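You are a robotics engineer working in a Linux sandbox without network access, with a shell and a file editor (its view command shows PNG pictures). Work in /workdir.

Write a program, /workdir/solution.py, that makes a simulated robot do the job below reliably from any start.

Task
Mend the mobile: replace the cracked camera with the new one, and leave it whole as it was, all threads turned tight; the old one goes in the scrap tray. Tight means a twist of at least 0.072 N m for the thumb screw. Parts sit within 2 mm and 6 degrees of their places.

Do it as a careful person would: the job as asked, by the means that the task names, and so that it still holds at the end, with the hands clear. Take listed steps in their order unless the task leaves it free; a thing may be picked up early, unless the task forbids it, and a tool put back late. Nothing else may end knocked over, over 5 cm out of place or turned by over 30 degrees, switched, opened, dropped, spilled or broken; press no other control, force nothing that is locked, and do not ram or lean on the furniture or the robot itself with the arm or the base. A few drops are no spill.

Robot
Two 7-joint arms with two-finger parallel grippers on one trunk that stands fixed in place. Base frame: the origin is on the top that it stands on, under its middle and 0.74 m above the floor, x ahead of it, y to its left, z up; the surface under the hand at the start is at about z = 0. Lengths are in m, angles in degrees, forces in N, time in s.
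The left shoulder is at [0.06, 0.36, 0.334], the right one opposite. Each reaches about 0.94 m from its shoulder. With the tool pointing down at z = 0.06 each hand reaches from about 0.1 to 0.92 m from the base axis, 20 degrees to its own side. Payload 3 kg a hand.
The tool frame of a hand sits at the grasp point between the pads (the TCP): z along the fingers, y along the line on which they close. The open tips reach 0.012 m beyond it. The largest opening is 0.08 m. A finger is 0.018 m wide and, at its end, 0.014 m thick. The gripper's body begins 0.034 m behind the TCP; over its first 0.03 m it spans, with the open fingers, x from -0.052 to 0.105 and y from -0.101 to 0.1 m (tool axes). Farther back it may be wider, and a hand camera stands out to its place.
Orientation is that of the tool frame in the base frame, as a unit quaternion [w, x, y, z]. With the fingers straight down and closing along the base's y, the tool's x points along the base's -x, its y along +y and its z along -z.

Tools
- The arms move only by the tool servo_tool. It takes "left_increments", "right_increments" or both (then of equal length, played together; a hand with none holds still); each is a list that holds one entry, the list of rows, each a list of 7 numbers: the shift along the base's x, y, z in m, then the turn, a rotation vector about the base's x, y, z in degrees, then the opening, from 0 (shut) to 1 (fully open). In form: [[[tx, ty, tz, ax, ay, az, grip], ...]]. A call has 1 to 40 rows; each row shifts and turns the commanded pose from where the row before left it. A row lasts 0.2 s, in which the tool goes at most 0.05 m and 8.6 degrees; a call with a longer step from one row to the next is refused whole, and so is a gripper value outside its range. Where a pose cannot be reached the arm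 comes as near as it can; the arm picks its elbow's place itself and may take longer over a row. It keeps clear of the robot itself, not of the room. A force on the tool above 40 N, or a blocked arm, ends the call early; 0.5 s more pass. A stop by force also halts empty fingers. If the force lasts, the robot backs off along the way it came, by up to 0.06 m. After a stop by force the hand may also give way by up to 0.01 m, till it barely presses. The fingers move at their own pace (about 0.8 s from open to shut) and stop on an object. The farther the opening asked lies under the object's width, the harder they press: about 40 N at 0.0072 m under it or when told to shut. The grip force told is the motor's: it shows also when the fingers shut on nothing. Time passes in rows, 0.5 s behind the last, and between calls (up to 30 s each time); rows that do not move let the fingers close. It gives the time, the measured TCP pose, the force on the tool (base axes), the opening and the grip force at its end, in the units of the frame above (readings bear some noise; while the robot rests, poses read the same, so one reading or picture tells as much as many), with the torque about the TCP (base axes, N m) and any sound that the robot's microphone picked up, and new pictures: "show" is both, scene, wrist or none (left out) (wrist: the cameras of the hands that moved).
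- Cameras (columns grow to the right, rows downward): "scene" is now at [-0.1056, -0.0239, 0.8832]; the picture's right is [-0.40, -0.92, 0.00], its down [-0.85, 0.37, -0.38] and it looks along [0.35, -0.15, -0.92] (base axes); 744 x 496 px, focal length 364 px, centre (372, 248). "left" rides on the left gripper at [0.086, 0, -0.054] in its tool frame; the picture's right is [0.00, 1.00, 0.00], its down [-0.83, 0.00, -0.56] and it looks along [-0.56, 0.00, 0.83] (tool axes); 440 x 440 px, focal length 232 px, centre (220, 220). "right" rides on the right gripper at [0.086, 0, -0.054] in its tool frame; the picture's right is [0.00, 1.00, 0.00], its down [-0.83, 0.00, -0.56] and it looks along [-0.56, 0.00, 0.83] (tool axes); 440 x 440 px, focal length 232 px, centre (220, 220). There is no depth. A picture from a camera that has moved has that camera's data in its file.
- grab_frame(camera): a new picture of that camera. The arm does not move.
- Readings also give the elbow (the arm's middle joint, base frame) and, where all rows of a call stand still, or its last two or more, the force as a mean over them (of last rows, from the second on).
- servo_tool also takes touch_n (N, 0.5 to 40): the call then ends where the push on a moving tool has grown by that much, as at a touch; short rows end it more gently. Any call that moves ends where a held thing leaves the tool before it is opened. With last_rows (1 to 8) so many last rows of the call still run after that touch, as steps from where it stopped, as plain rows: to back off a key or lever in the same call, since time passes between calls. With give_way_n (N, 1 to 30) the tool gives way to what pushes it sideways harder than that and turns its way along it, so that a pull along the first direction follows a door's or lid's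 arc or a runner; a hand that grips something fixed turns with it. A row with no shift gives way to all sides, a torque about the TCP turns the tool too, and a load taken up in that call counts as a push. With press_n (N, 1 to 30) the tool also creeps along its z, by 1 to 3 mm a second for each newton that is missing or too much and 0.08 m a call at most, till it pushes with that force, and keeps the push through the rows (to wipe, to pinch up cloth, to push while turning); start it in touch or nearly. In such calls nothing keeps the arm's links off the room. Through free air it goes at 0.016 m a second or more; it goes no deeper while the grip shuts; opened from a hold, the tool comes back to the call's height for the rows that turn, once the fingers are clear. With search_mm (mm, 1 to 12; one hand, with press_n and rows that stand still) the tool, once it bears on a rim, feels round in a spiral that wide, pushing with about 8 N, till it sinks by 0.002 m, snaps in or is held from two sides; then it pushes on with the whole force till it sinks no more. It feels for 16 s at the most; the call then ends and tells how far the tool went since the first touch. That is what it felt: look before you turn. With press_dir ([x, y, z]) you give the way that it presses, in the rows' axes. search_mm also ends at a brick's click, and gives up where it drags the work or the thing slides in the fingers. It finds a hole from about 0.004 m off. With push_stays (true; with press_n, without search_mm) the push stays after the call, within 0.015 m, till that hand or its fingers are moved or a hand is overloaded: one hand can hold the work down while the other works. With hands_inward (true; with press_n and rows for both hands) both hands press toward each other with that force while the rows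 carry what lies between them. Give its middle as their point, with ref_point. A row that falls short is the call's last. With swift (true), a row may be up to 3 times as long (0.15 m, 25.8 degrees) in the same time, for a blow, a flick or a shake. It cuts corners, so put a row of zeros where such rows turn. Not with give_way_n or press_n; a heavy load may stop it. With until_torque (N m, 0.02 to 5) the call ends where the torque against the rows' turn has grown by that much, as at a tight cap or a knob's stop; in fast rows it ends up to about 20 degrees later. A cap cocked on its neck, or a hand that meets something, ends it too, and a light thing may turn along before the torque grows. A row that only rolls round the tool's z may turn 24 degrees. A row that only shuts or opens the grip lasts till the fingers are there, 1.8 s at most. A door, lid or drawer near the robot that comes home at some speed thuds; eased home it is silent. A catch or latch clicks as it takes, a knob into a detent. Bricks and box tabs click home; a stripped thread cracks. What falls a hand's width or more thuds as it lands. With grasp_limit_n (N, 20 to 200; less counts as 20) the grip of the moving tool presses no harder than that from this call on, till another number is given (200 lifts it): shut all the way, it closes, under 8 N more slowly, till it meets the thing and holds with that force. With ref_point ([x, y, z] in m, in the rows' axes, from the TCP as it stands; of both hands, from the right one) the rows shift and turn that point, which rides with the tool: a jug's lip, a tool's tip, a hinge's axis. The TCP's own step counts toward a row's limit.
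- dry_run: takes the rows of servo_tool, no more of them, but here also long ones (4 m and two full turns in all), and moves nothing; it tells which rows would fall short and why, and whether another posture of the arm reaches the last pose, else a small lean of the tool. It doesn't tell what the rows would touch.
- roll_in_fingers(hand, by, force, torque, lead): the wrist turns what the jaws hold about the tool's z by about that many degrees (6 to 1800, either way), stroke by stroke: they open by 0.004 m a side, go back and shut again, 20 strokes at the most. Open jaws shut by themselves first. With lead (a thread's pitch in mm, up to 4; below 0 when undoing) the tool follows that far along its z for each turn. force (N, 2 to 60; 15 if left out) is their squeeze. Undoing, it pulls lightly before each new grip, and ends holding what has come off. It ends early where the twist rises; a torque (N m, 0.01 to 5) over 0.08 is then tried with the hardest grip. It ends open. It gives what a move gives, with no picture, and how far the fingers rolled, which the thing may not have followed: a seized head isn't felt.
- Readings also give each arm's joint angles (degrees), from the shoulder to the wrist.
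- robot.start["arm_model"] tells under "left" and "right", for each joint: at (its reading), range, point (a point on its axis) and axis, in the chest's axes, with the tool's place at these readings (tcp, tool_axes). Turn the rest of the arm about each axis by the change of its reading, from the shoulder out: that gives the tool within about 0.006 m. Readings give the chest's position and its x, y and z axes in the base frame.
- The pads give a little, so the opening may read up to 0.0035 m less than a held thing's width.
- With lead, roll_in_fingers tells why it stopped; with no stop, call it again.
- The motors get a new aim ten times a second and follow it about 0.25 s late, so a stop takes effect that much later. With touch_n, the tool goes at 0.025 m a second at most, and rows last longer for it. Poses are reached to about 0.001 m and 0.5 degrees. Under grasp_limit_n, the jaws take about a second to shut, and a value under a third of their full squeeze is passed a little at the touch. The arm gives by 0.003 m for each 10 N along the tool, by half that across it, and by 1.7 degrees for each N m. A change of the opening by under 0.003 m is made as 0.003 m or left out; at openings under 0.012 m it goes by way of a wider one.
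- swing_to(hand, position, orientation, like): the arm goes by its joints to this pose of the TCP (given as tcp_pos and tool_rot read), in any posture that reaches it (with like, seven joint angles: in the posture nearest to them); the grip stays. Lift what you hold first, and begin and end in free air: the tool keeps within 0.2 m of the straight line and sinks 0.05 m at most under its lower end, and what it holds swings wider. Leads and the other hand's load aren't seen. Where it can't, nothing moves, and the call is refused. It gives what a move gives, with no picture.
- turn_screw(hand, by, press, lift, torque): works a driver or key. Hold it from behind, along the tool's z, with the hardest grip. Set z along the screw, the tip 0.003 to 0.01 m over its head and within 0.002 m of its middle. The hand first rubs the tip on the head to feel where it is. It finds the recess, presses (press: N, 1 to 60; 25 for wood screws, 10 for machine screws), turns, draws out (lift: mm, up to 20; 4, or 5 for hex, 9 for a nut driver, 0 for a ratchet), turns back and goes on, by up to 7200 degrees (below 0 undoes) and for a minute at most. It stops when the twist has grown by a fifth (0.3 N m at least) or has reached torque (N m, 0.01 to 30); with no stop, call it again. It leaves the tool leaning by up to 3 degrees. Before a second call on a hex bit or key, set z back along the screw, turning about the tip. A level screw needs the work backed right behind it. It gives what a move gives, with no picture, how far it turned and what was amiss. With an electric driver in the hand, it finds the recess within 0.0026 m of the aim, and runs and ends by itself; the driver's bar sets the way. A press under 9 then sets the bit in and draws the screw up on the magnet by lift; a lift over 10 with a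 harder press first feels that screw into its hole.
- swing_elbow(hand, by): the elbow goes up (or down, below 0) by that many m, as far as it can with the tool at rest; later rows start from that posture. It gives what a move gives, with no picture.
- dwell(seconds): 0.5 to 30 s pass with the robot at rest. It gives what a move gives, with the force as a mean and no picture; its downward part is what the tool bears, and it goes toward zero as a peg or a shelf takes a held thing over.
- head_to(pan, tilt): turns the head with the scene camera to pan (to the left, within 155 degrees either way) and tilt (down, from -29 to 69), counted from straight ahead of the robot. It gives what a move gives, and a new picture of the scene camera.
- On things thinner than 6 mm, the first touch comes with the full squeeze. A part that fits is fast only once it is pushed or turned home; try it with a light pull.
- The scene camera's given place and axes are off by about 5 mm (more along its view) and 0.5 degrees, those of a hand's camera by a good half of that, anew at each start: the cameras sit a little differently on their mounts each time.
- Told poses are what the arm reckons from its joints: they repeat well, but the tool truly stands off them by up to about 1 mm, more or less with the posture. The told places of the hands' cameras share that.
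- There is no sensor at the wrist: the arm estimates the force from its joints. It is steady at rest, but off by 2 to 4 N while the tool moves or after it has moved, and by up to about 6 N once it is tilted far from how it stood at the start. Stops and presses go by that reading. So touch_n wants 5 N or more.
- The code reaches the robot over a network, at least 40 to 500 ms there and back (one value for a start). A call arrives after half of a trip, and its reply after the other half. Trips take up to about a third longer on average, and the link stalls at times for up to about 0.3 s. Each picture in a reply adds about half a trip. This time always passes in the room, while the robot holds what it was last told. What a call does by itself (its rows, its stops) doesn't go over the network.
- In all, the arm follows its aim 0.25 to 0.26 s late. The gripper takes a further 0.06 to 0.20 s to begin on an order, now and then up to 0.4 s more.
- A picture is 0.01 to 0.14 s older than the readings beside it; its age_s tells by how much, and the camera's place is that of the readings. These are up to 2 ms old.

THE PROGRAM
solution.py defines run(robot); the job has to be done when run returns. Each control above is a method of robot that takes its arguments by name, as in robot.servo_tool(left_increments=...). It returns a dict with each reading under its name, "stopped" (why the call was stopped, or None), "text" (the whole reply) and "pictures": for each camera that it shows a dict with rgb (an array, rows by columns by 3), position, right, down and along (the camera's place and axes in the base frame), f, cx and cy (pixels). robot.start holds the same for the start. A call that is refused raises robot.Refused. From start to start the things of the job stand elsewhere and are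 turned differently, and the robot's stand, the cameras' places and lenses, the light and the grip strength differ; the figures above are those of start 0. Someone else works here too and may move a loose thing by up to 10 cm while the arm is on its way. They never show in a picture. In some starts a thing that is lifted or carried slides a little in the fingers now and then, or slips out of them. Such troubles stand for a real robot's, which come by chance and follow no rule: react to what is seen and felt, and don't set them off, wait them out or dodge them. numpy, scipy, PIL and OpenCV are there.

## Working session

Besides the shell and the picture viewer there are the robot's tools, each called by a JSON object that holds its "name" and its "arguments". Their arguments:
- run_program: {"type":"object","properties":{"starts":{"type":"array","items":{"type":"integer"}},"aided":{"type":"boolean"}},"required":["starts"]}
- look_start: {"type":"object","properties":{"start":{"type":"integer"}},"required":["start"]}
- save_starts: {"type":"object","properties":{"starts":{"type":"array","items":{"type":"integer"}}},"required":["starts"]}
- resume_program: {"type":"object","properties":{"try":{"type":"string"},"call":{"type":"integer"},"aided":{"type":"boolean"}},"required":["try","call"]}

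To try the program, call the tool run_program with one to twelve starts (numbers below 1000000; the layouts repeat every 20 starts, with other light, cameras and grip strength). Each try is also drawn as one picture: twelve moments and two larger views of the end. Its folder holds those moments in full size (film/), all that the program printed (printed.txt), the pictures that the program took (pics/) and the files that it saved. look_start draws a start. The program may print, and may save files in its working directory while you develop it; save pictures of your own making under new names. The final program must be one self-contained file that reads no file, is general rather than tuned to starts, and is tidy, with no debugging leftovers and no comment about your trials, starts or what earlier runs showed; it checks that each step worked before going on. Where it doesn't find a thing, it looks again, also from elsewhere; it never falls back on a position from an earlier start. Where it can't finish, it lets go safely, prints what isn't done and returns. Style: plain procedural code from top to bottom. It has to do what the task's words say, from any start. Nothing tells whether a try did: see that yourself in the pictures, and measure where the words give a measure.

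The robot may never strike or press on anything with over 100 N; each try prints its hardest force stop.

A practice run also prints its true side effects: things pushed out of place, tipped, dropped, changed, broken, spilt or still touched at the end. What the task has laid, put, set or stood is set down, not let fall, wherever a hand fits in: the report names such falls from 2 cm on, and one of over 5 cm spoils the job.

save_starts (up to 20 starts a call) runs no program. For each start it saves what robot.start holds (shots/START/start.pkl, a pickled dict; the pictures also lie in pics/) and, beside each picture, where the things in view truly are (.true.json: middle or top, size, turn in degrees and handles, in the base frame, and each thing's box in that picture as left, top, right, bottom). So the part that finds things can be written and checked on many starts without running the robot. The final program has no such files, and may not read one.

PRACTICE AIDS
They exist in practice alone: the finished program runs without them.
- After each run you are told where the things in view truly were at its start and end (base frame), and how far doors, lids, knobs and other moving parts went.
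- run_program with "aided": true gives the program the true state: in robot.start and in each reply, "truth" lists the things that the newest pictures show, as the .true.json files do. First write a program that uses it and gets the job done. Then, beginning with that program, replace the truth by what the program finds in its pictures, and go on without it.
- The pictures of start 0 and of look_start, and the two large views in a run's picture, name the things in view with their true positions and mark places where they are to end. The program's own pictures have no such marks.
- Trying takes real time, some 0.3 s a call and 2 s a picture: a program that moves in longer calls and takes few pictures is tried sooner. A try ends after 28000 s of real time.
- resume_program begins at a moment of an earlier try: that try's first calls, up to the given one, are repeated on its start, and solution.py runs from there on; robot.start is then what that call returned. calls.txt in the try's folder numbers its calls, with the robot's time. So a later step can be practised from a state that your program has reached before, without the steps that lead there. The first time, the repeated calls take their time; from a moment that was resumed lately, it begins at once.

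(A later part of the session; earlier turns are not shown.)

View /workdir/dev/sheet0.png

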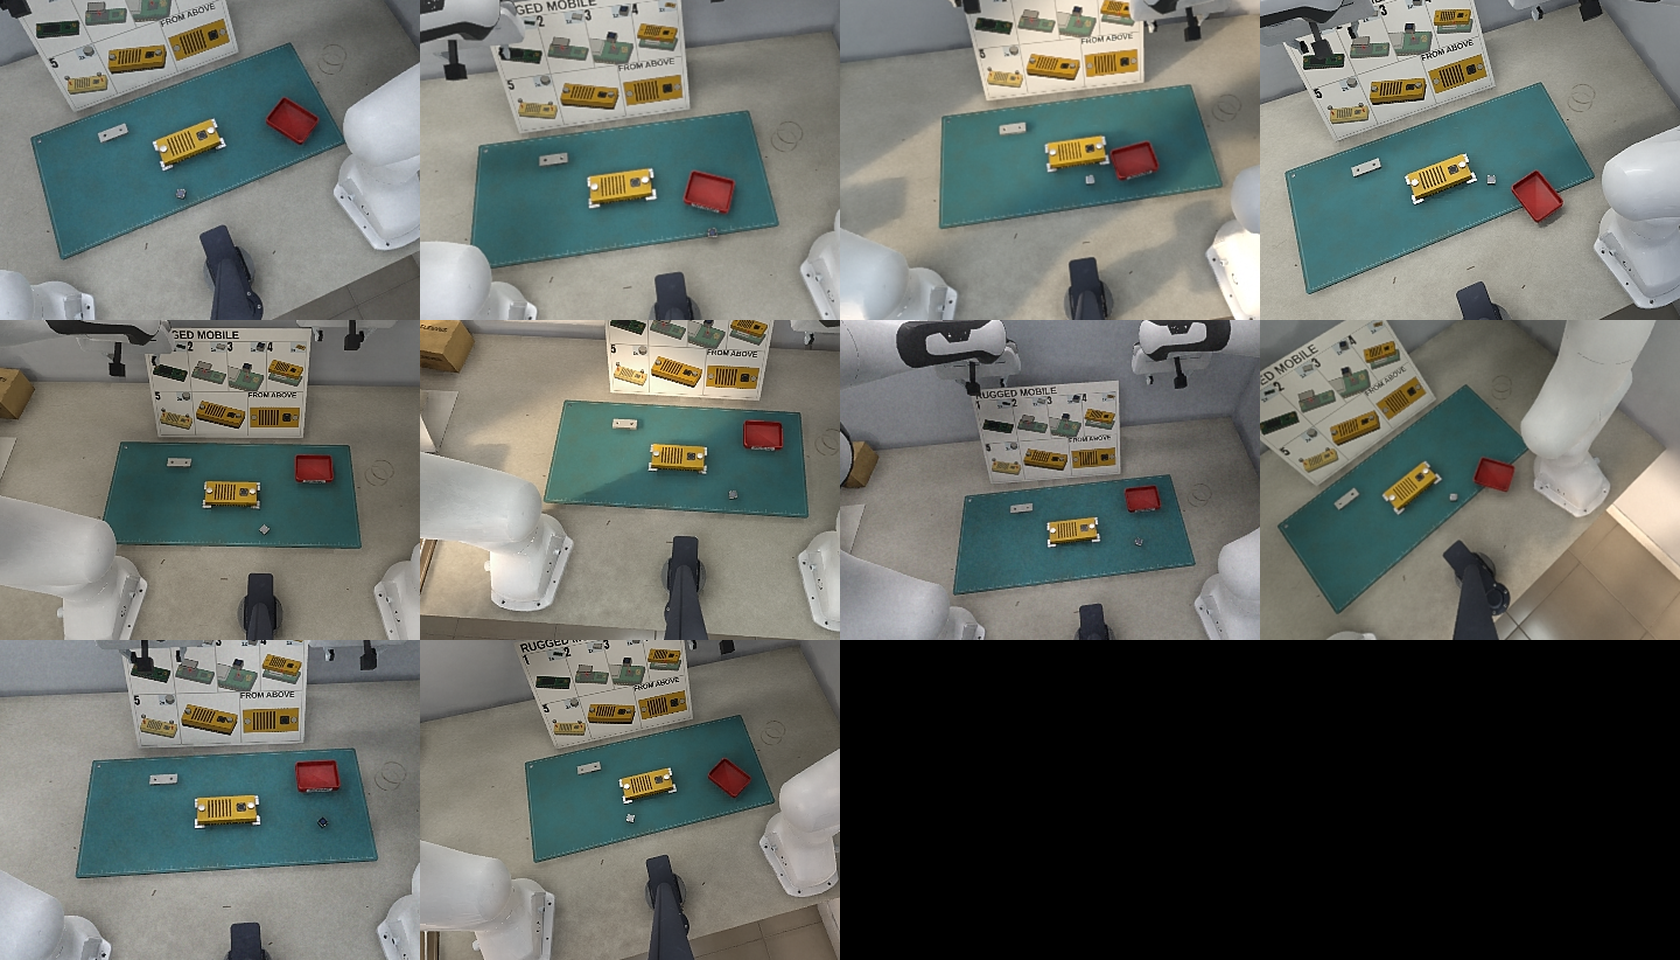

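View /workdir/dev/sheet1.png

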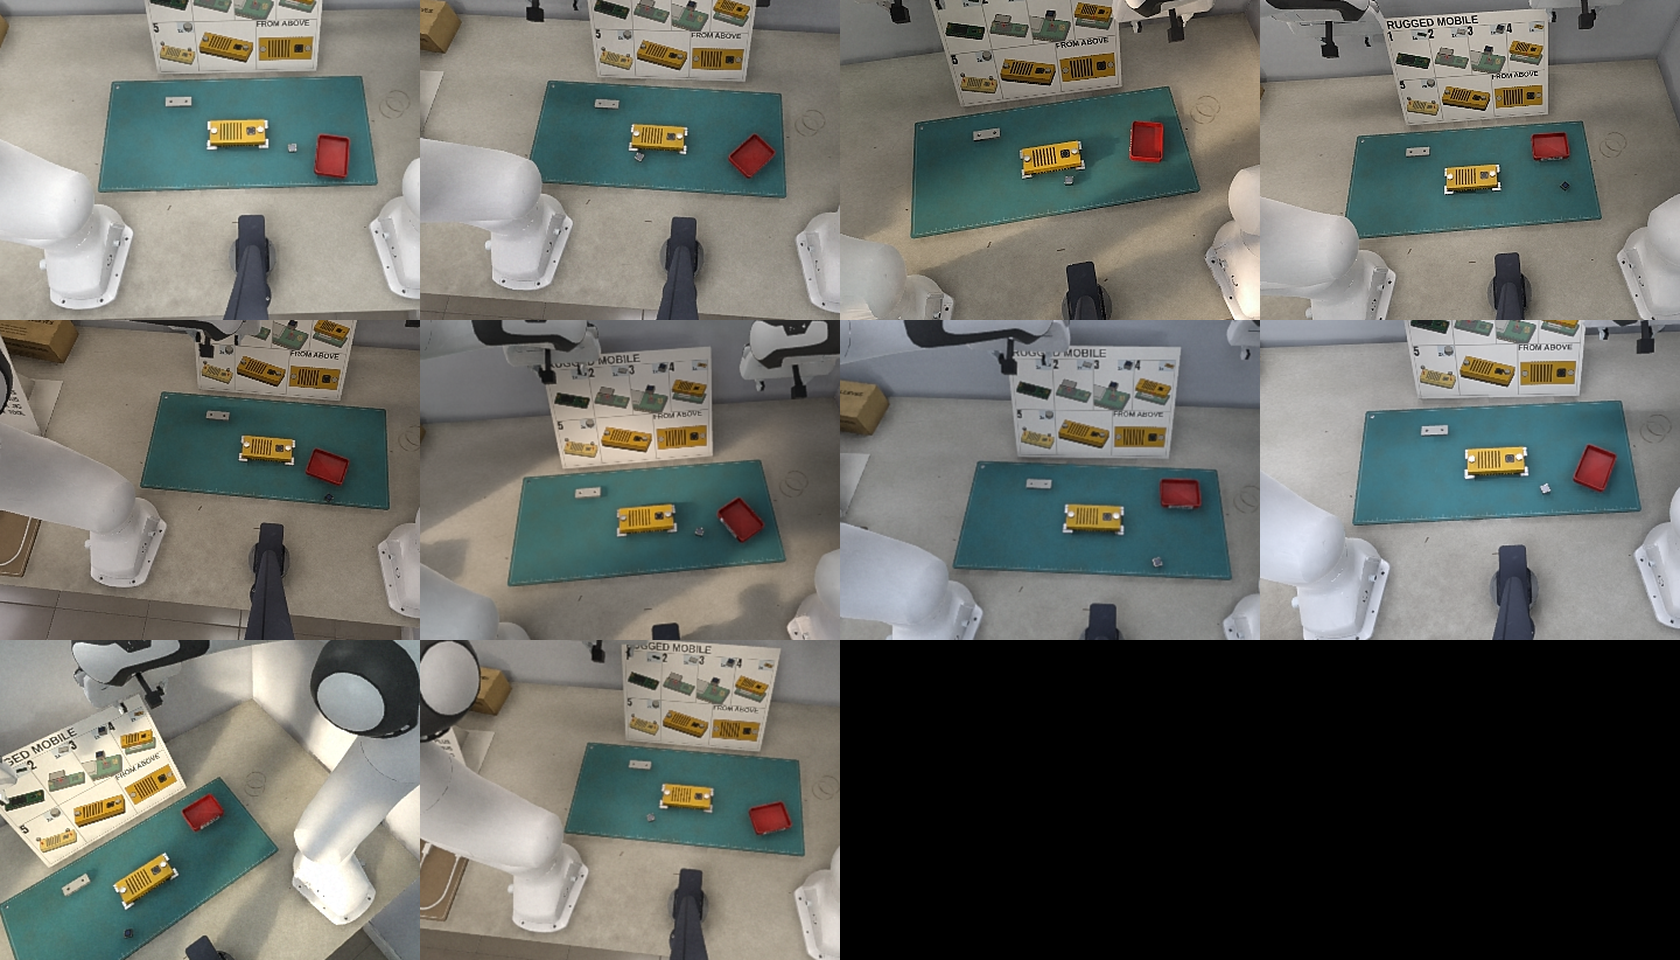

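```bash
cd /workdir; cat > dev/lib0.py <<'EOF'
import numpy as np, cv2, pickle
from scipy.spatial.transform import Rotation as Rot
DOWN = np.diag([-1.0, 1.0, -1.0])
S = {}
def note(r):
    S['r'] = r
    return r
def pose(hand):
    r = S['r']; q = r[hand + '_tool_rot']
    return np.array(r[hand + '_tcp_pos']), Rot.from_quat([q[1], q[2], q[3], q[0]]).as_matrix()
def ori(yaw=0, pitch=0):
    return Rot.from_euler('z', yaw, degrees=True).as_matrix() @ Rot.from_euler('y', pitch, degrees=True).as_matrix() @ DOWN
def move(robot, hand, p=None, R=None, grip=None, step=0.04, **kw):
    p0, R0 = pose(hand)
    if grip is not None: S[hand] = grip
    g = S.setdefault(hand, 1.0)
    d = np.zeros(3) if p is None else np.array(p) - p0
    w = np.zeros(3) if R is None else Rot.from_matrix(R @ R0.T).as_rotvec(degrees=True)
    n = int(max(1, np.ceil(np.linalg.norm(d) / step), np.ceil(np.linalg.norm(w) / 8)))
    rows = [[*map(float, d / n), *map(float, w / n), g]] * n
    r = note(robot.servo_tool(**{hand + '_increments': [rows]}, **kw))
    show(hand)
    return r
def show(hand, tag=''):
    r = S['r']
    print(tag, 't', r['time_s'], r[hand + '_tcp_pos'], r[hand + '_tool_rot'], 'F', r[hand + '_ft_force'], 'M', r[hand + '_moment'], 'w', r[hand + '_gripper_width'], r[hand + '_finger_force'], 'J', r[hand + '_joint angles'], r['stopped'])
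def truth(r, name):
    return [t for t in r['truth'] if t['name'] == name]
EOF
cat dev/lib0.py > solution.py; cat >> solution.py <<'EOF'
def run(robot):
    note(robot.start)
    print(robot.start['truth'])
    h='right'
    move(robot,h,[0.40,-0.2,0.28],ori())
    for y,x,z in ((-0.11,0.50,0.21),(0.0,0.50,0.21),(0.10,0.50,0.21)):
        move(robot,h,[x-0.0,y,z],ori(0,-20),show='wrist') if y<0.05 else None
    move(robot,h,[0.46,0.0,0.12],ori(0,-20),show='wrist')
    move(robot,h,[0.46,-0.12,0.12],ori(0,-20),show='wrist')
    r=move(robot,h,[0.33,-0.02,0.12],ori(0,0),show='wrist')
    print(r['text']); print(r.keys()); print(r['truth'])
    move(robot,h,[0.36,-0.02,0.08],ori(0,30),show='wrist')
    move(robot,h,[0.31,-0.02,0.07],ori(0,0),show='wrist')
    move(robot,h,[0.295,-0.075,0.06],ori(0,0),show='wrist')
    move(robot,h,[0.21,0.036,0.06],ori(0,0),show='wrist')
    move(robot,h,[0.192,0.036,0.03],ori(0,0),show='wrist')
    move(robot,h,[0.25,0.036,0.06],ori(0,25),show='wrist')
    move(robot,h,[0.38,0.12,0.07],ori(0,0),show='both')
EOF
```

```text
(no output)
```

{"name": "run_program", "arguments": {"starts": [0], "aided": true}}

```text
start 0: the program ran to its end; ended at 21 s after 13 calls; force stops 0; side effects: none; picture: runs/002_start0/film.png
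truly, at the start (base frame, m): new camera middle [0.192, 0.036, 0.013], turned -38.0 degrees; yellow back cover middle [0.295, -0.02, 0.023], turned -90.0 degrees; thumb screw middle [0.295, 0.036, 0.032], turned -90.0 degrees; thumb screw middle [0.295, -0.075, 0.032], turned -90.0 degrees; scrap top [0.253, -0.256, 0.01], turned 31.0 degrees; rugged mobile leaflet middle [0.58, -0.008, 0.133], turned -90.0 degrees; scrap tray middle [0.253, -0.256, 0.017], turned 31.0 degrees; teal work mat middle [0.31, -0.02, 0.008], turned -90.0 degrees; rugged mobile middle [0.295, -0.02, 0.018], turned -90.0 degrees
truly, at the end (base frame, m): new camera middle [0.192, 0.036, 0.013], turned -38.0 degrees; yellow back cover middle [0.295, -0.02, 0.023], turned -90.0 degrees; thumb screw middle [0.295, 0.036, 0.032], turned -90.0 degrees; thumb screw middle [0.295, -0.075, 0.032], turned -90.0 degrees; scrap top [0.253, -0.256, 0.01], turned 31.0 degrees; teal work mat middle [0.31, -0.02, 0.008], turned -90.0 degrees; rugged mobile middle [0.295, -0.02, 0.018], turned -90.0 degrees; rugged mobile leaflet middle [0.58, -0.008, 0.133], turned -90.0 degrees; scrap tray middle [0.253, -0.256, 0.017], turned 31.0 degrees
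ints allow a turn about the tool's z of", 'chest position', 'chest axes', 'head pan, tilt', 'truth', 'pictures'])
[{'name': 'new camera', 'centre': [0.192, 0.036, 0.013], 'size': [0.018, 0.018, 0.013], 'yaw': -38.0, 'tilt': 0, 'foot_top_z': [0.006, 0.019]}, {'name': 'yellow back cover', 'centre': [0.295, -0.02, 0.023], 'size': [0.132, 0.058, 0.017], 'yaw': -90.0, 'tilt': 0, 'foot_top_z': [0.015, 0.032]}, {'name': 'thumb screw', 'centre': [0.295, 0.036, 0.032], 'size': [0.015, 0.015, 0.017], 'yaw': -90.0, 'tilt': 0, 'foot_top_z': [0.024, 0.041]}, {'name': 'thumb screw', 'centre': [0.295, -0.075, 0.032], 'size': [0.015, 0.015, 0.017], 'yaw': -90.0, 'tilt': 0, 'foot_top_z': [0.024, 0.041]}, {'name': 'scrap', 'top': [0.253, -0.256, 0.01], 'size': [0.094, 0.07], 'yaw': 31.0}, {'name': 'rugged mobile', 'centre': [0.295, -0.02, 0.018], 'size': [0.131, 0.057, 0.023], 'yaw': -90.0, 'tilt': 0, 'foot_top_z': [0.006, 0.029]}, {'name': 'teal work mat', 'centre': [0.31, -0.02, 0.008], 'size': [0.658, 0.298, 0.015], 'yaw': -90.0, 'tilt': 0, 'foot_top_z': [0.0, 0.015]}, {'name': 'rugged mobile leaflet', 'centre': [0.58, -0.008, 0.133], 'size': [0.42, 0.193, 0.265], 'yaw': -90.0, 'tilt': 0, 'foot_top_z': [0.0, 0.265]}, {'name': 'scrap tray', 'centre': [0.253, -0.256, 0.017], 'size': [0.1, 0.076, 0.022], 'yaw': 31.0, 'tilt': 0, 'foot_top_z': [0.006, 0.028]}]
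 t 11.3 [0.36, -0.0204, 0.0794] [-0.259, 0.0, 0.966, -0.001] F [1.9, 1.7, -1.3] M [-0.19, 0.07, 0.1] w 0.0801 0.1 J [-1.8, 29.8, 42.8, 130.3, -0.7, 50.5, 41.8] None
 t 13.2 [0.3095, -0.0195, 0.0708] [0.001, 0.0, 1.0, 0.0] F [1.0, -1.1, -0.4] M [0.19, 0.11, 0.22] w 0.0801 0.0 J [20.0, 15.0, 28.9, 150.6, -24.5, 17.7, 71.5] None
 t 14.5 [0.2954, -0.0752, 0.0596] [0.0, -0.001, 1.0, 0.001] F [0.2, 0.5, -0.6] M [0.02, 0.04, 0.16] w 0.0801 0.2 J [17.7, 11.7, 26.1, 159.4, -27.0, 11.2, 69.8] None
 t 16.1 [0.2095, 0.036, 0.06] [0.001, 0.0, 1.0, -0.002] F [1.5, -1.2, -0.6] M [0.33, 0.09, 0.0] w 0.0801 0.0 J [36.6, 17.3, 27.1, 149.6, -28.3, 17.0, 89.9] None
 t 17.3 [0.1922, 0.0355, 0.0298] [0.0, 0.0, 1.0, 0.0] F [1.3, 0.8, -0.1] M [-0.04, 0.18, 0.01] w 0.0801 0.0 J [44.5, 22.3, 19.7, 148.6, -36.1, 12.6, 98.1] None
 t 18.9 [0.2502, 0.0372, 0.0601] [-0.217, 0.0, 0.976, 0.0] F [1.4, 0.6, -2.0] M [-0.1, 0.22, 0.23] w 0.0801 0.1 J [2.8, 32.9, 50.9, 138.8, -9.0, 35.6, 60.5] None
 t 20.6 [0.38, 0.12, 0.0697] [-0.003, 0.0, 1.0, 0.0] F [-1.6, -0.5, -1.0] M [0.04, -0.21, 0.05] w 0.0801 0.1 J [24.7, 34.3, 30.6, 119.4, -30.3, 34.2, 76.5] None
```

```bash
cd /workdir; ls runs/002_start0 runs/002_start0/pics; cat runs/002_start0/printed.txt | cut -c1-400; cat runs/002_start0/calls.txt | cut -c1-200
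cat > dev/mont.py <<'EOF'
import sys
from PIL import Image, ImageDraw
def mont(files,out,cols=3,scale=1.0,crop=None):
    ims=[]
    for f in files:
        im=Image.open(f).convert('RGB')
        if crop: im=im.crop(crop)
        im=im.resize((int(im.width*scale),int(im.height*scale)),Image.BICUBIC)
        ImageDraw.Draw(im).text((3,3),'/'.join(f.split('/')[-3::2]),fill=(255,0,255))
        ims.append(im)
    w=max(i.width for i in ims);h=max(i.height for i in ims)
    rows=(len(ims)+cols-1)//cols
    M=Image.new('RGB',(w*cols,h*rows))
    for k,i in enumerate(ims): M.paste(i,((k%cols)*w,(k//cols)*h))
    M.save(out)
if __name__=='__main__':
    import argparse
    a=argparse.ArgumentParser();a.add_argument('files',nargs='+');a.add_argument('-o',default='dev/m.png');a.add_argument('-c',type=int,default=3);a.add_argument('-s',type=float,default=1);a.add_argument('--crop',default=None)
    a=a.parse_args()
    mont(a.files,a.o,a.c,a.s,tuple(map(int,a.crop.split(','))) if a.crop else None)
EOF
python3 - <<'EOF'
import glob,sys
sys.path.insert(0,'dev')
from mont import mont
from PIL import Image
f=sorted(glob.glob('runs/002_start0/pics/*right.png'))
print(f)
mont(f[1:5],'dev/m.png',2,1.7)
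Image.open('dev/m.png').rotate(180).save('dev/m.png')
mont(f[5:],'dev/m2.png',3,1.2)
EOF
```

```text
runs/002_start0:
calls.txt
film
film.png
pics
printed.txt
solution.py

runs/002_start0/pics:
000_left.json
000_left.png
000_right.json
000_right.png
000_scene.json
000_scene.png
002_right.json
002_right.png
003_right.json
003_right.png
004_right.json
004_right.png
006_right.json
006_right.png
007_right.json
007_right.png
008_right.json
008_right.png
010_right.json
010_right.png
011_right.json
011_right.png
012_right.json
012_right.png
013_right.json
013_right.png
015_right.json
015_right.png
016_right.json
016_right.png
016_scene.json
016_scene.png
[{'name': 'new camera', 'centre': [0.192, 0.036, 0.013], 'size': [0.018, 0.018, 0.013], 'yaw': -38.0, 'tilt': 0, 'foot_top_z': [0.006, 0.019]}, {'name': 'yellow back cover', 'centre': [0.295, -0.02, 0.023], 'size': [0.132, 0.058, 0.017], 'yaw': -90.0, 'tilt': 0, 'foot_top_z': [0.015, 0.032]}, {'name': 'thumb screw', 'centre': [0.295, 0.036, 0.032], 'size': [0.015, 0.015, 0.017], 'yaw': -90.0, 'til
 t 1.5 [0.3992, -0.1994, 0.2801] [0.002, -0.001, 1.0, -0.002] F [1.5, -0.9, -0.9] M [0.29, 0.17, 0.11] w 0.0801 0.1 J [10.9, -27.6, 14.5, 153.9, 8.0, 53.1, 18.9] None
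 t 3.0 [0.5, -0.1109, 0.2099] [0.17, 0.002, 0.985, 0.001] F [-1.1, -2.3, 1.5] M [0.29, -0.13, 0.18] w 0.0801 0.0 J [-0.2, -1.2, 29.3, 145.6, -26.1, 20.1, 52.8] None
 t 4.7 [0.5007, -0.0, 0.2097] [0.174, 0.001, 0.985, 0.001] F [-1.9, -3.9, 0.3] M [0.41, -0.03, 0.18] w 0.0801 0.1 J [7.8, 10.2, 32.3, 131.1, -38.2, 29.6, 71.0] None
 t 6.2 [0.4591, -0.0002, 0.1203] [0.175, -0.002, 0.985, 0.003] F [0.1, -1.1, 1.1] M [0.24, 0.23, 0.24] w 0.0801 0.0 J [15.6, 18.5, 24.5, 134.3, -59.8, 22.8, 92.4] None
 t 7.6 [0.4606, -0.1199, 0.1203] [0.174, 0.0, 0.985, 0.0] F [-0.7, 0.3, 0.9] M [0.25, 0.11, -0.03] w 0.0801 0.0 J [7.5, 9.6, 17.6, 147.4, -66.1, 12.1, 88.3] None
 t 9.6 [0.33, -0.0197, 0.1199] [0.0, 0.001, 1.0, -0.002] F [1.7, -0.6, 0.7] M [0.19, 0.15, 0.03] w 0.0801 0.1 J [8.8, 7.1, 40.9, 149.8, -11.0, 25.4, 59.6] None
time_s: 9.6
left_tcp_pos: [0.5216, 0.1385, 0.3267]
left_tool_rot: [0.0, -0.002, 1.0, 0.0]
left_ft_force: [0.9, -0.8, 0.8]
left_moment: [0.07, 0.09, -0.06]
left_gripper_width: 0.0801
left_finger_force: 0.0
left_joint angles: [19.3, -5.6, 6.1, 126.0, 0.7, 59.7, 25.2]
left_elbow: [0.105, 0.3351, 0.6572]
right_tcp_pos: [0.33, -0.0197, 0.1199]
right_tool_rot: [0.0, 0.001, 1.0, -0.002]
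right_ft_force: [1.7, -0.6, 0.7]
right_moment: [0.19, 0.15, 0.03]
right_gripper_width: 0.0801
right_finger_force: 0.1
right_joint angles: [8.8, 7.1, 40.9, 149.8, -11.0, 25.4, 59.6]
right_elbow: [0.1511, -0.2908, 0.6401]
right joints allow a turn about the tool's z of: [60.0, -310.0]
chest position: [0.0, -0.0001, 0.3341]
chest axes: [[1.0, 0.0, 0.0], [0.0, 1.0, 0.0], [0.0, 0.0, 1.0]]
head pan, tilt: [-23.7, 67.6]
dict_keys(['stopped', 'text', 'time_s', 'left_tcp_pos', 'left_tool_rot', 'left_ft_force', 'left_moment', 'left_gripper_width', 'left_finger_force', 'left_joint angles', 'left_elbow', 'right_tcp_pos', 'right_tool_rot', 'right_ft_force', 'right_moment', 'right_gripper_width', 'right_finger_force', 'right_joint angles', 'right_elbow', "right joints allow a turn about the tool's z of", 'chest position
[{'name': 'new camera', 'centre': [0.192, 0.036, 0.013], 'size': [0.018, 0.018, 0.013], 'yaw': -38.0, 'tilt': 0, 'foot_top_z': [0.006, 0.019]}, {'name': 'yellow back cover', 'centre': [0.295, -0.02, 0.023], 'size': [0.132, 0.058, 0.017], 'yaw': -90.0, 'tilt': 0, 'foot_top_z': [0.015, 0.032]}, {'name': 'thumb screw', 'centre': [0.295, 0.036, 0.032], 'size': [0.015, 0.015, 0.017], 'yaw': -90.0, 'til
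 t 11.3 [0.36, -0.0204, 0.0794] [-0.259, 0.0, 0.966, -0.001] F [1.9, 1.7, -1.3] M [-0.19, 0.07, 0.1] w 0.0801 0.1 J [-1.8, 29.8, 42.8, 130.3, -0.7, 50.5, 41.8] None
 t 13.2 [0.3095, -0.0195, 0.0708] [0.001, 0.0, 1.0, 0.0] F [1.0, -1.1, -0.4] M [0.19, 0.11, 0.22] w 0.0801 0.0 J [20.0, 15.0, 28.9, 150.6, -24.5, 17.7, 71.5] None
 t 14.5 [0.2954, -0.0752, 0.0596] [0.0, -0.001, 1.0, 0.001] F [0.2, 0.5, -0.6] M [0.02, 0.04, 0.16] w 0.0801 0.2 J [17.7, 11.7, 26.1, 159.4, -27.0, 11.2, 69.8] None
 t 16.1 [0.2095, 0.036, 0.06] [0.001, 0.0, 1.0, -0.002] F [1.5, -1.2, -0.6] M [0.33, 0.09, 0.0] w 0.0801 0.0 J [36.6, 17.3, 27.1, 149.6, -28.3, 17.0, 89.9] None
 t 17.3 [0.1922, 0.0355, 0.0298] [0.0, 0.0, 1.0, 0.0] F [1.3, 0.8, -0.1] M [-0.04, 0.18, 0.01] w 0.0801 0.0 J [44.5, 22.3, 19.7, 148.6, -36.1, 12.6, 98.1] None
 t 18.9 [0.2502, 0.0372, 0.0601] [-0.217, 0.0, 0.976, 0.0] F [1.4, 0.6, -2.0] M [-0.1, 0.22, 0.23] w 0.0801 0.1 J [2.8, 32.9, 50.9, 138.8, -9.0, 35.6, 60.5] None
 t 20.6 [0.38, 0.12, 0.0697] [-0.003, 0.0, 1.0, 0.0] F [-1.6, -0.5, -1.0] M [0.04, -0.21, 0.05] w 0.0801 0.1 J [24.7, 34.3, 30.6, 119.4, -30.3, 34.2, 76.5] None
1 1.5 s servo_tool
2 3.0 s servo_tool
3 4.7 s servo_tool
4 6.2 s servo_tool
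5 7.6 s servo_tool
6 9.6 s servo_tool
7 11.3 s servo_tool
8 13.2 s servo_tool
9 14.5 s servo_tool
10 16.1 s servo_tool
11 17.3 s servo_tool
12 18.9 s servo_tool
13 20.6 s servo_tool
['runs/002_start0/pics/000_right.png', 'runs/002_start0/pics/002_right.png', 'runs/002_start0/pics/003_right.png', 'runs/002_start0/pics/004_right.png', 'runs/002_start0/pics/006_right.png', 'runs/002_start0/pics/007_right.png', 'runs/002_start0/pics/008_right.png', 'runs/002_start0/pics/010_right.png', 'runs/002_start0/pics/011_right.png', 'runs/002_start0/pics/012_right.png', 'runs/002_start0/pics/013_right.png', 'runs/002_start0/pics/015_right.png', 'runs/002_start0/pics/016_right.png']
```

View /workdir/dev/m.png

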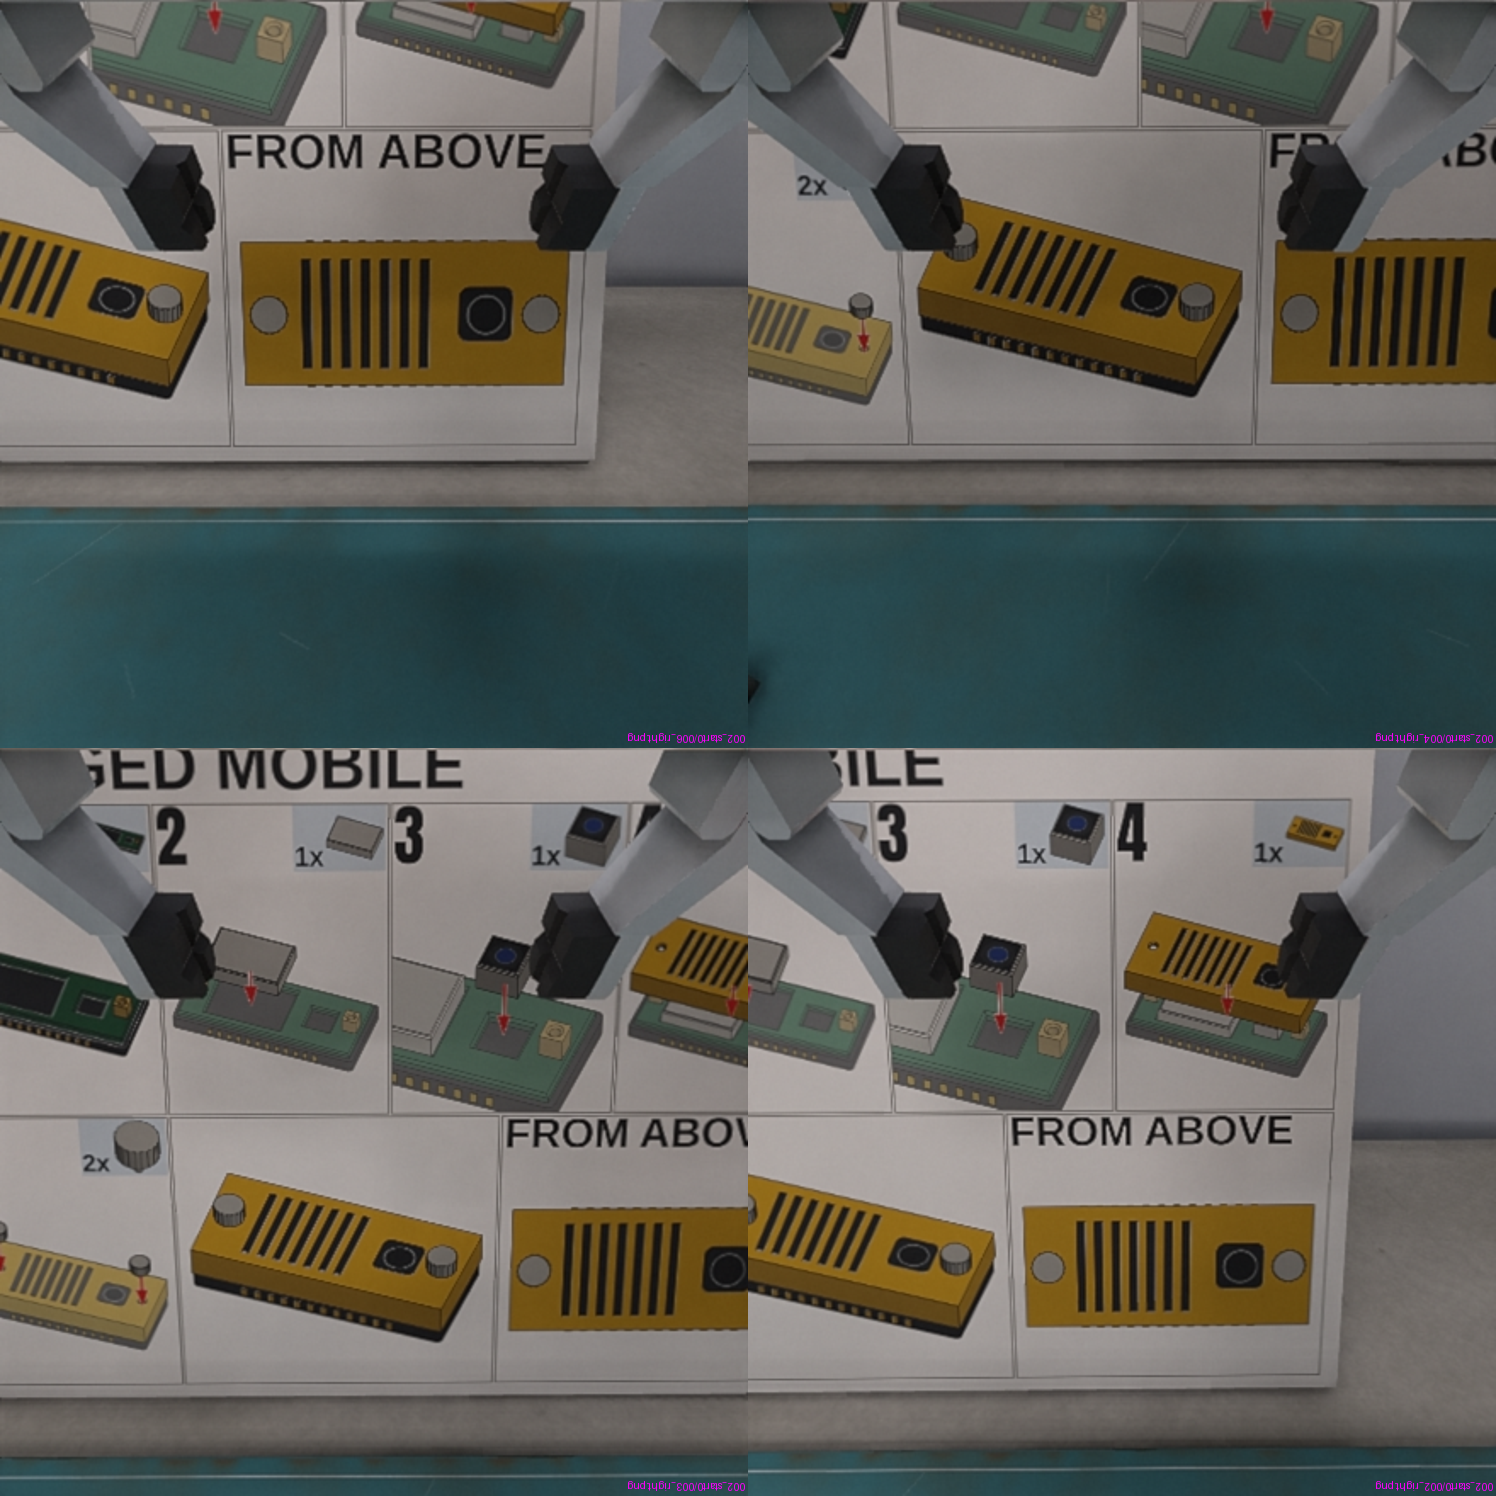

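View /workdir/dev/m2.png

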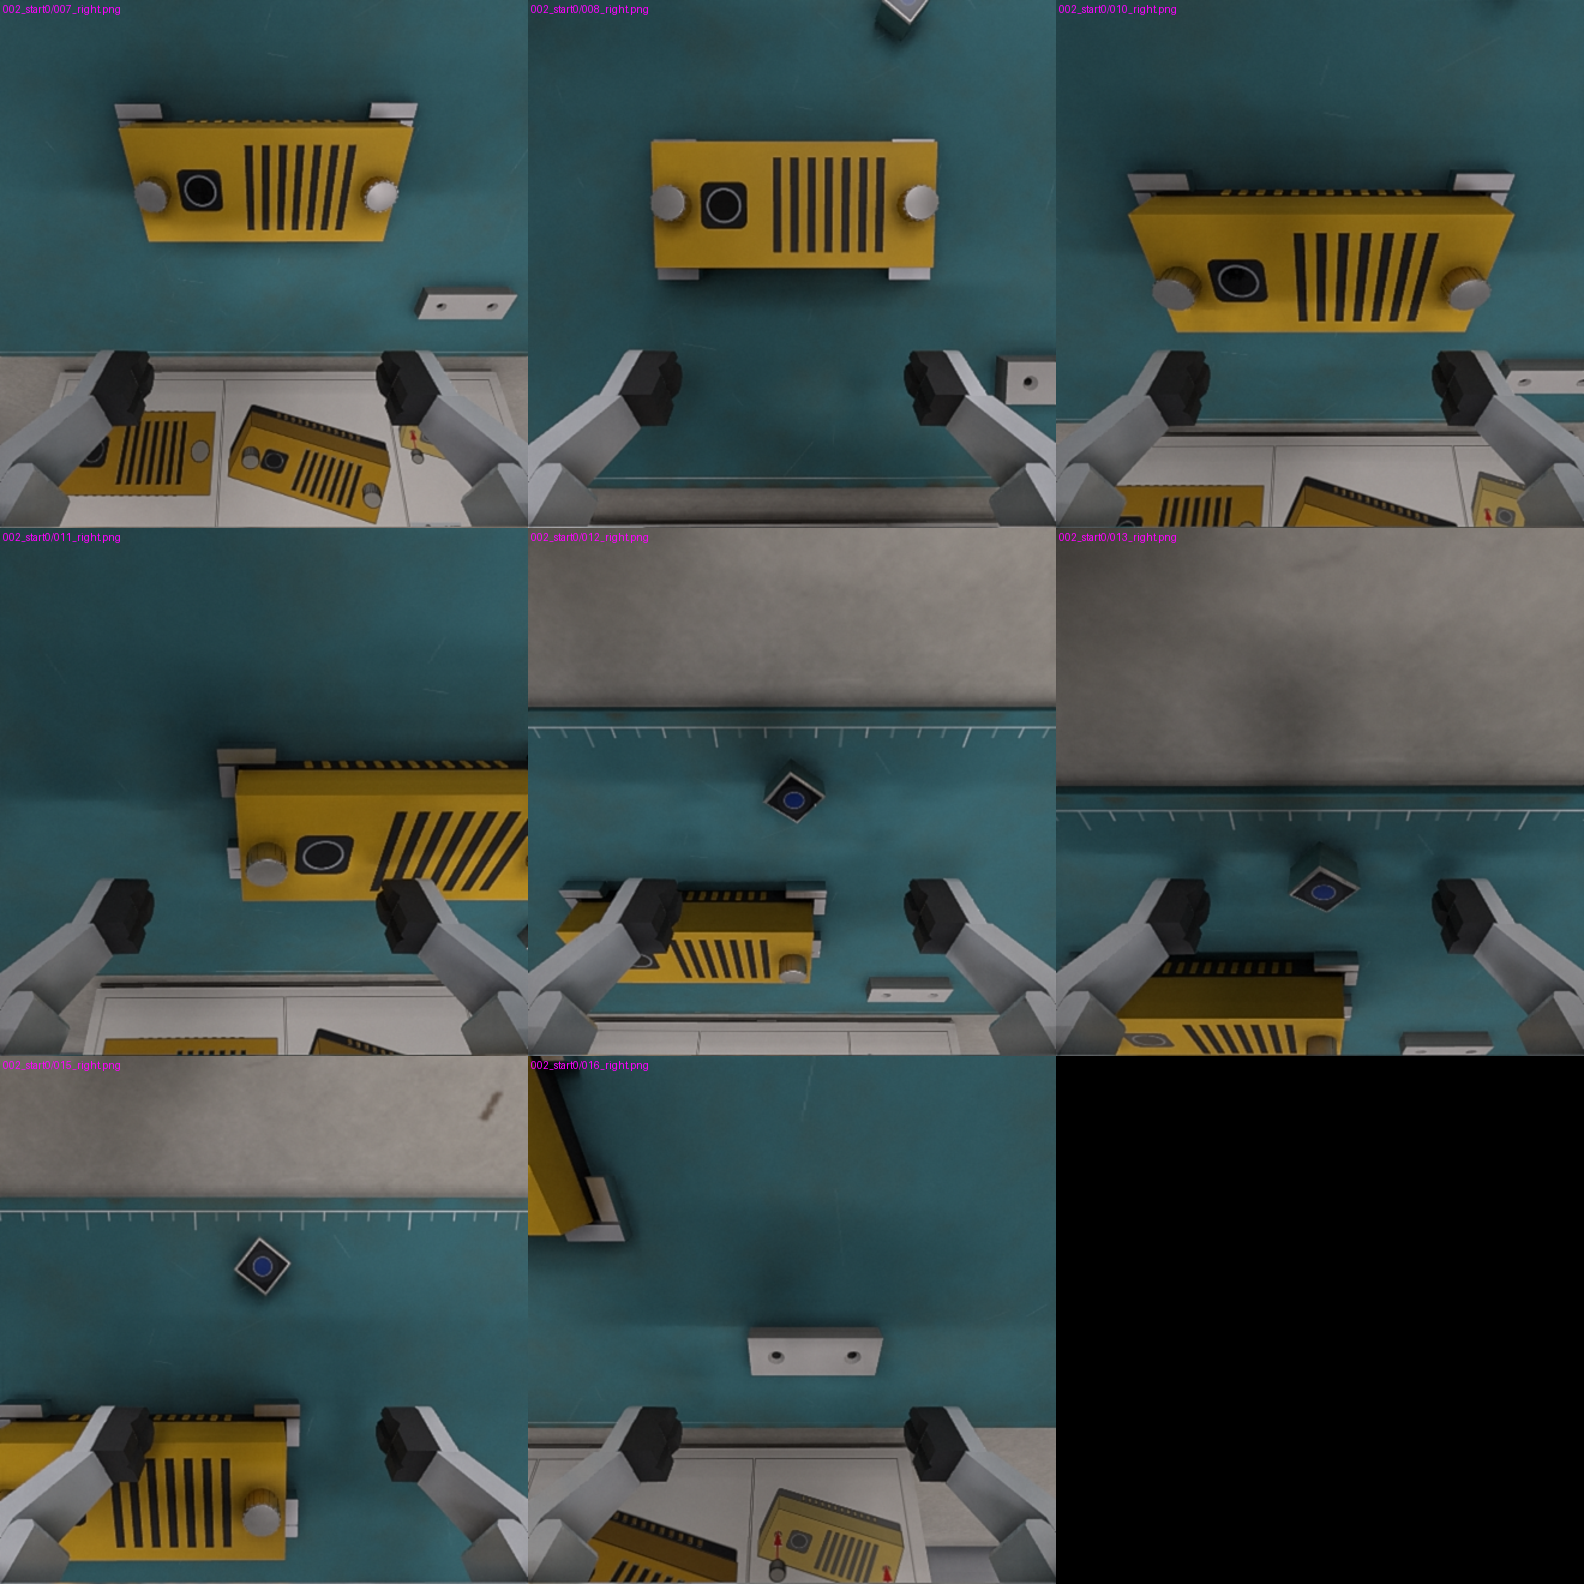

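```bash
cd /workdir; python3 - <<'EOF'
from PIL import Image
p='runs/002_start0/pics/'
L=[('012',(185,185,265,265)),('013',(185,250,265,330)),('015',(180,135,260,215)),('016',(175,205,305,290)),('011',(170,220,310,320)),('002',(240,270,340,400))]
M=Image.new('RGB',(1500,1000))
for k,(n,b) in enumerate(L):
    im=Image.open(p+n+'_right.png').crop(b); s=500/max(im.size)
    im=im.resize((int(im.width*s),int(im.height*s)),Image.BICUBIC).point(lambda v:min(255,int(v*1.6)))
    if n=='002': im=im.rotate(180)
    M.paste(im,((k%3)*500,(k//3)*500))
M.save('dev/m.png')
EOF
```

```text
(no output)
```

View /workdir/dev/m.png

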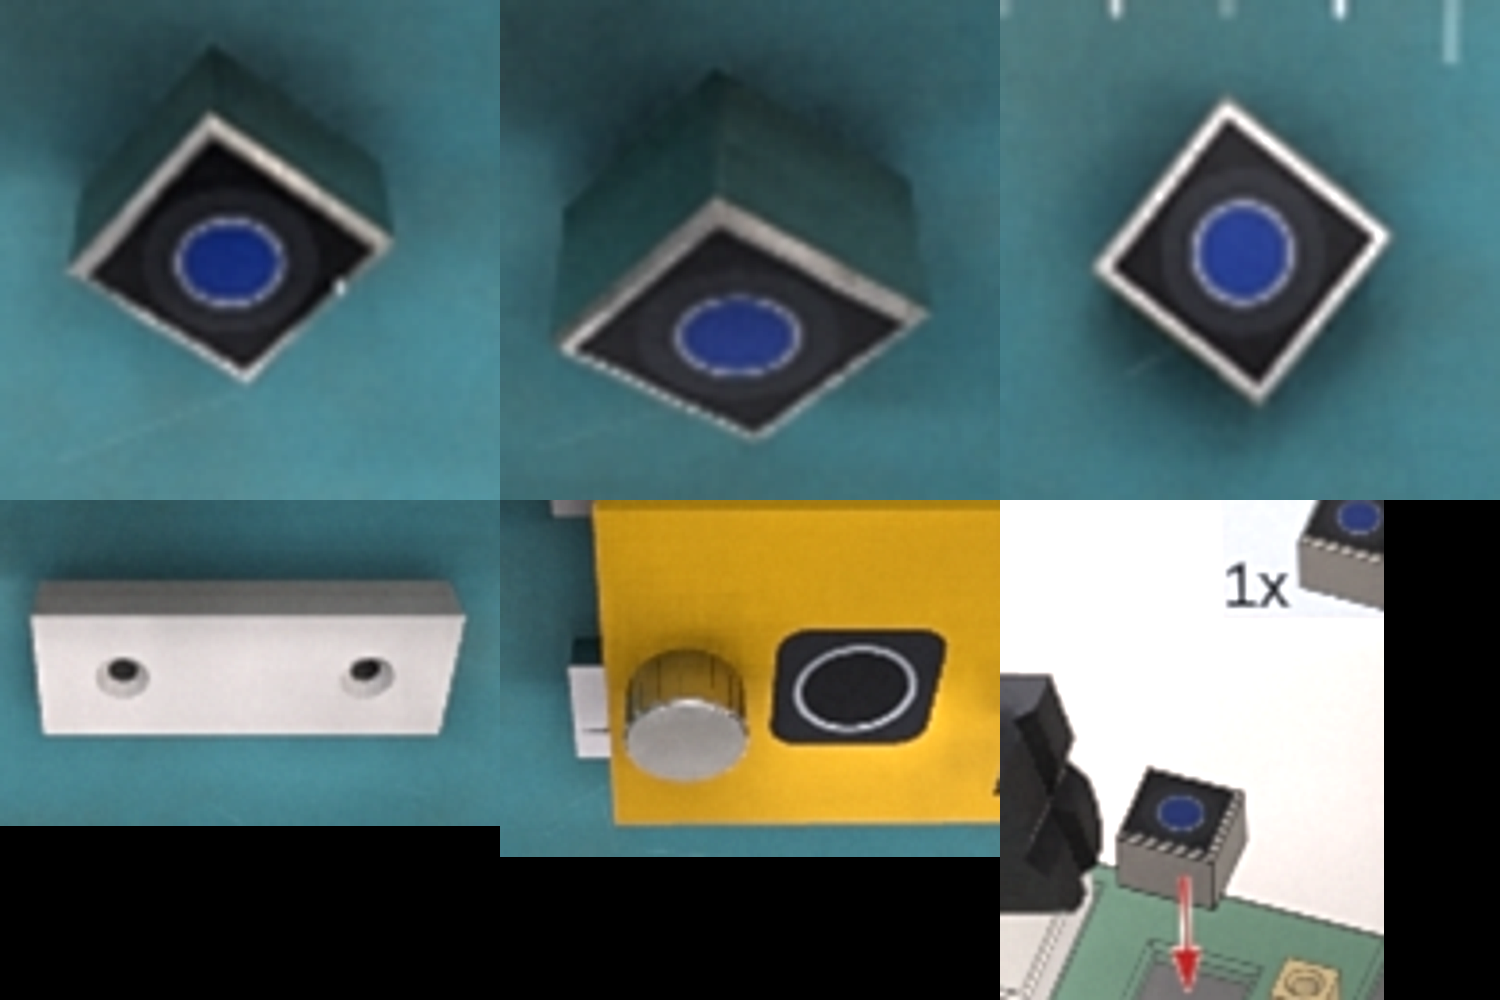

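```bash
cd /workdir; cat > dev/geo.py <<'EOF'
import numpy as np, json
from PIL import Image
def load(path):
    p=json.load(open(path+'.json'))
    for k in ('position','right','down','along'): p[k]=np.array(p[k])
    p['rgb']=np.array(Image.open(path+'.png').convert('RGB'))
    return p
def ray(p,u,v): return p['along']+p['right']*(u-p['cx'])/p['f']+p['down']*(v-p['cy'])/p['f']
def onz(p,u,v,z):
    d=ray(p,u,v); return p['position']+d*(z-p['position'][2])/d[2]
def proj(p,X):
    d=np.asarray(X)-p['position']; a=d@p['along']
    return np.stack([p['cx']+p['f']*(d@p['right'])/a,p['cy']+p['f']*(d@p['down'])/a],-1)
def tri(obs):
    A=np.zeros((3,3));b=np.zeros(3)
    for p,u,v in obs:
        d=ray(p,u,v);d/=np.linalg.norm(d);M=np.eye(3)-np.outer(d,d);A+=M;b+=M@p['position']
    return np.linalg.solve(A,b)
EOF
python3 - <<'EOF'
import sys; sys.path.insert(0,'dev')
from geo import *
p=load('runs/002_start0/pics/016_right')
s=130/500
for z in (0.014,0.015,0.016):
  print([onz(p,175+u*s,205+v*s,z).round(4) for u,v in ((122,177),(367,177),(32,116),(465,116),(440,234),(43,234))])
print(onz(p,175+40*s,205+80*s,0.006))
EOF
cat dev/lib0.py > solution.py; cat >> solution.py <<'EOF'
def run(robot):
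    note(robot.start)
    h='right'
    move(robot,h,[0.36,-0.2,0.25],ori(),grip=0.4)
    r=move(robot,h,[0.295,0.036,0.07],ori(),show='wrist')
    r=move(robot,h,[0.295,0.036,0.0455],ori(),show='wrist',step=0.01)
    print(truth(r,'thumb screw'))
    r=note(robot.roll_in_fingers(hand=h,by=-360,force=20,lead=-0.7))
    print(r['text'])
    r=robot.grab_frame(camera='right'); print(truth(r,'thumb screw'))
    for k in range(3):
        r=note(robot.roll_in_fingers(hand=h,by=-720,force=20,lead=-0.7))
        print(r['text'])
        r=robot.grab_frame(camera='right'); print(truth(r,'thumb screw'))
EOF
```

```text
[array([0.3935, 0.1114, 0.014 ]), array([0.3936, 0.1519, 0.014 ]), array([0.3808, 0.0976, 0.014 ]), array([0.3809, 0.1659, 0.014 ]), array([0.4067, 0.1662, 0.014 ]), array([0.4066, 0.0972, 0.014 ])]
[array([0.3926, 0.1114, 0.015 ]), array([0.3927, 0.1516, 0.015 ]), array([0.38  , 0.0978, 0.015 ]), array([0.3801, 0.1654, 0.015 ]), array([0.4057, 0.1658, 0.015 ]), array([0.4056, 0.0974, 0.015 ])]
[array([0.3918, 0.1115, 0.016 ]), array([0.3918, 0.1514, 0.016 ]), array([0.3792, 0.098 , 0.016 ]), array([0.3794, 0.165 , 0.016 ]), array([0.4047, 0.1654, 0.016 ]), array([0.4046, 0.0976, 0.016 ])]
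[0.37949973 0.09797779 0.006     ]
```

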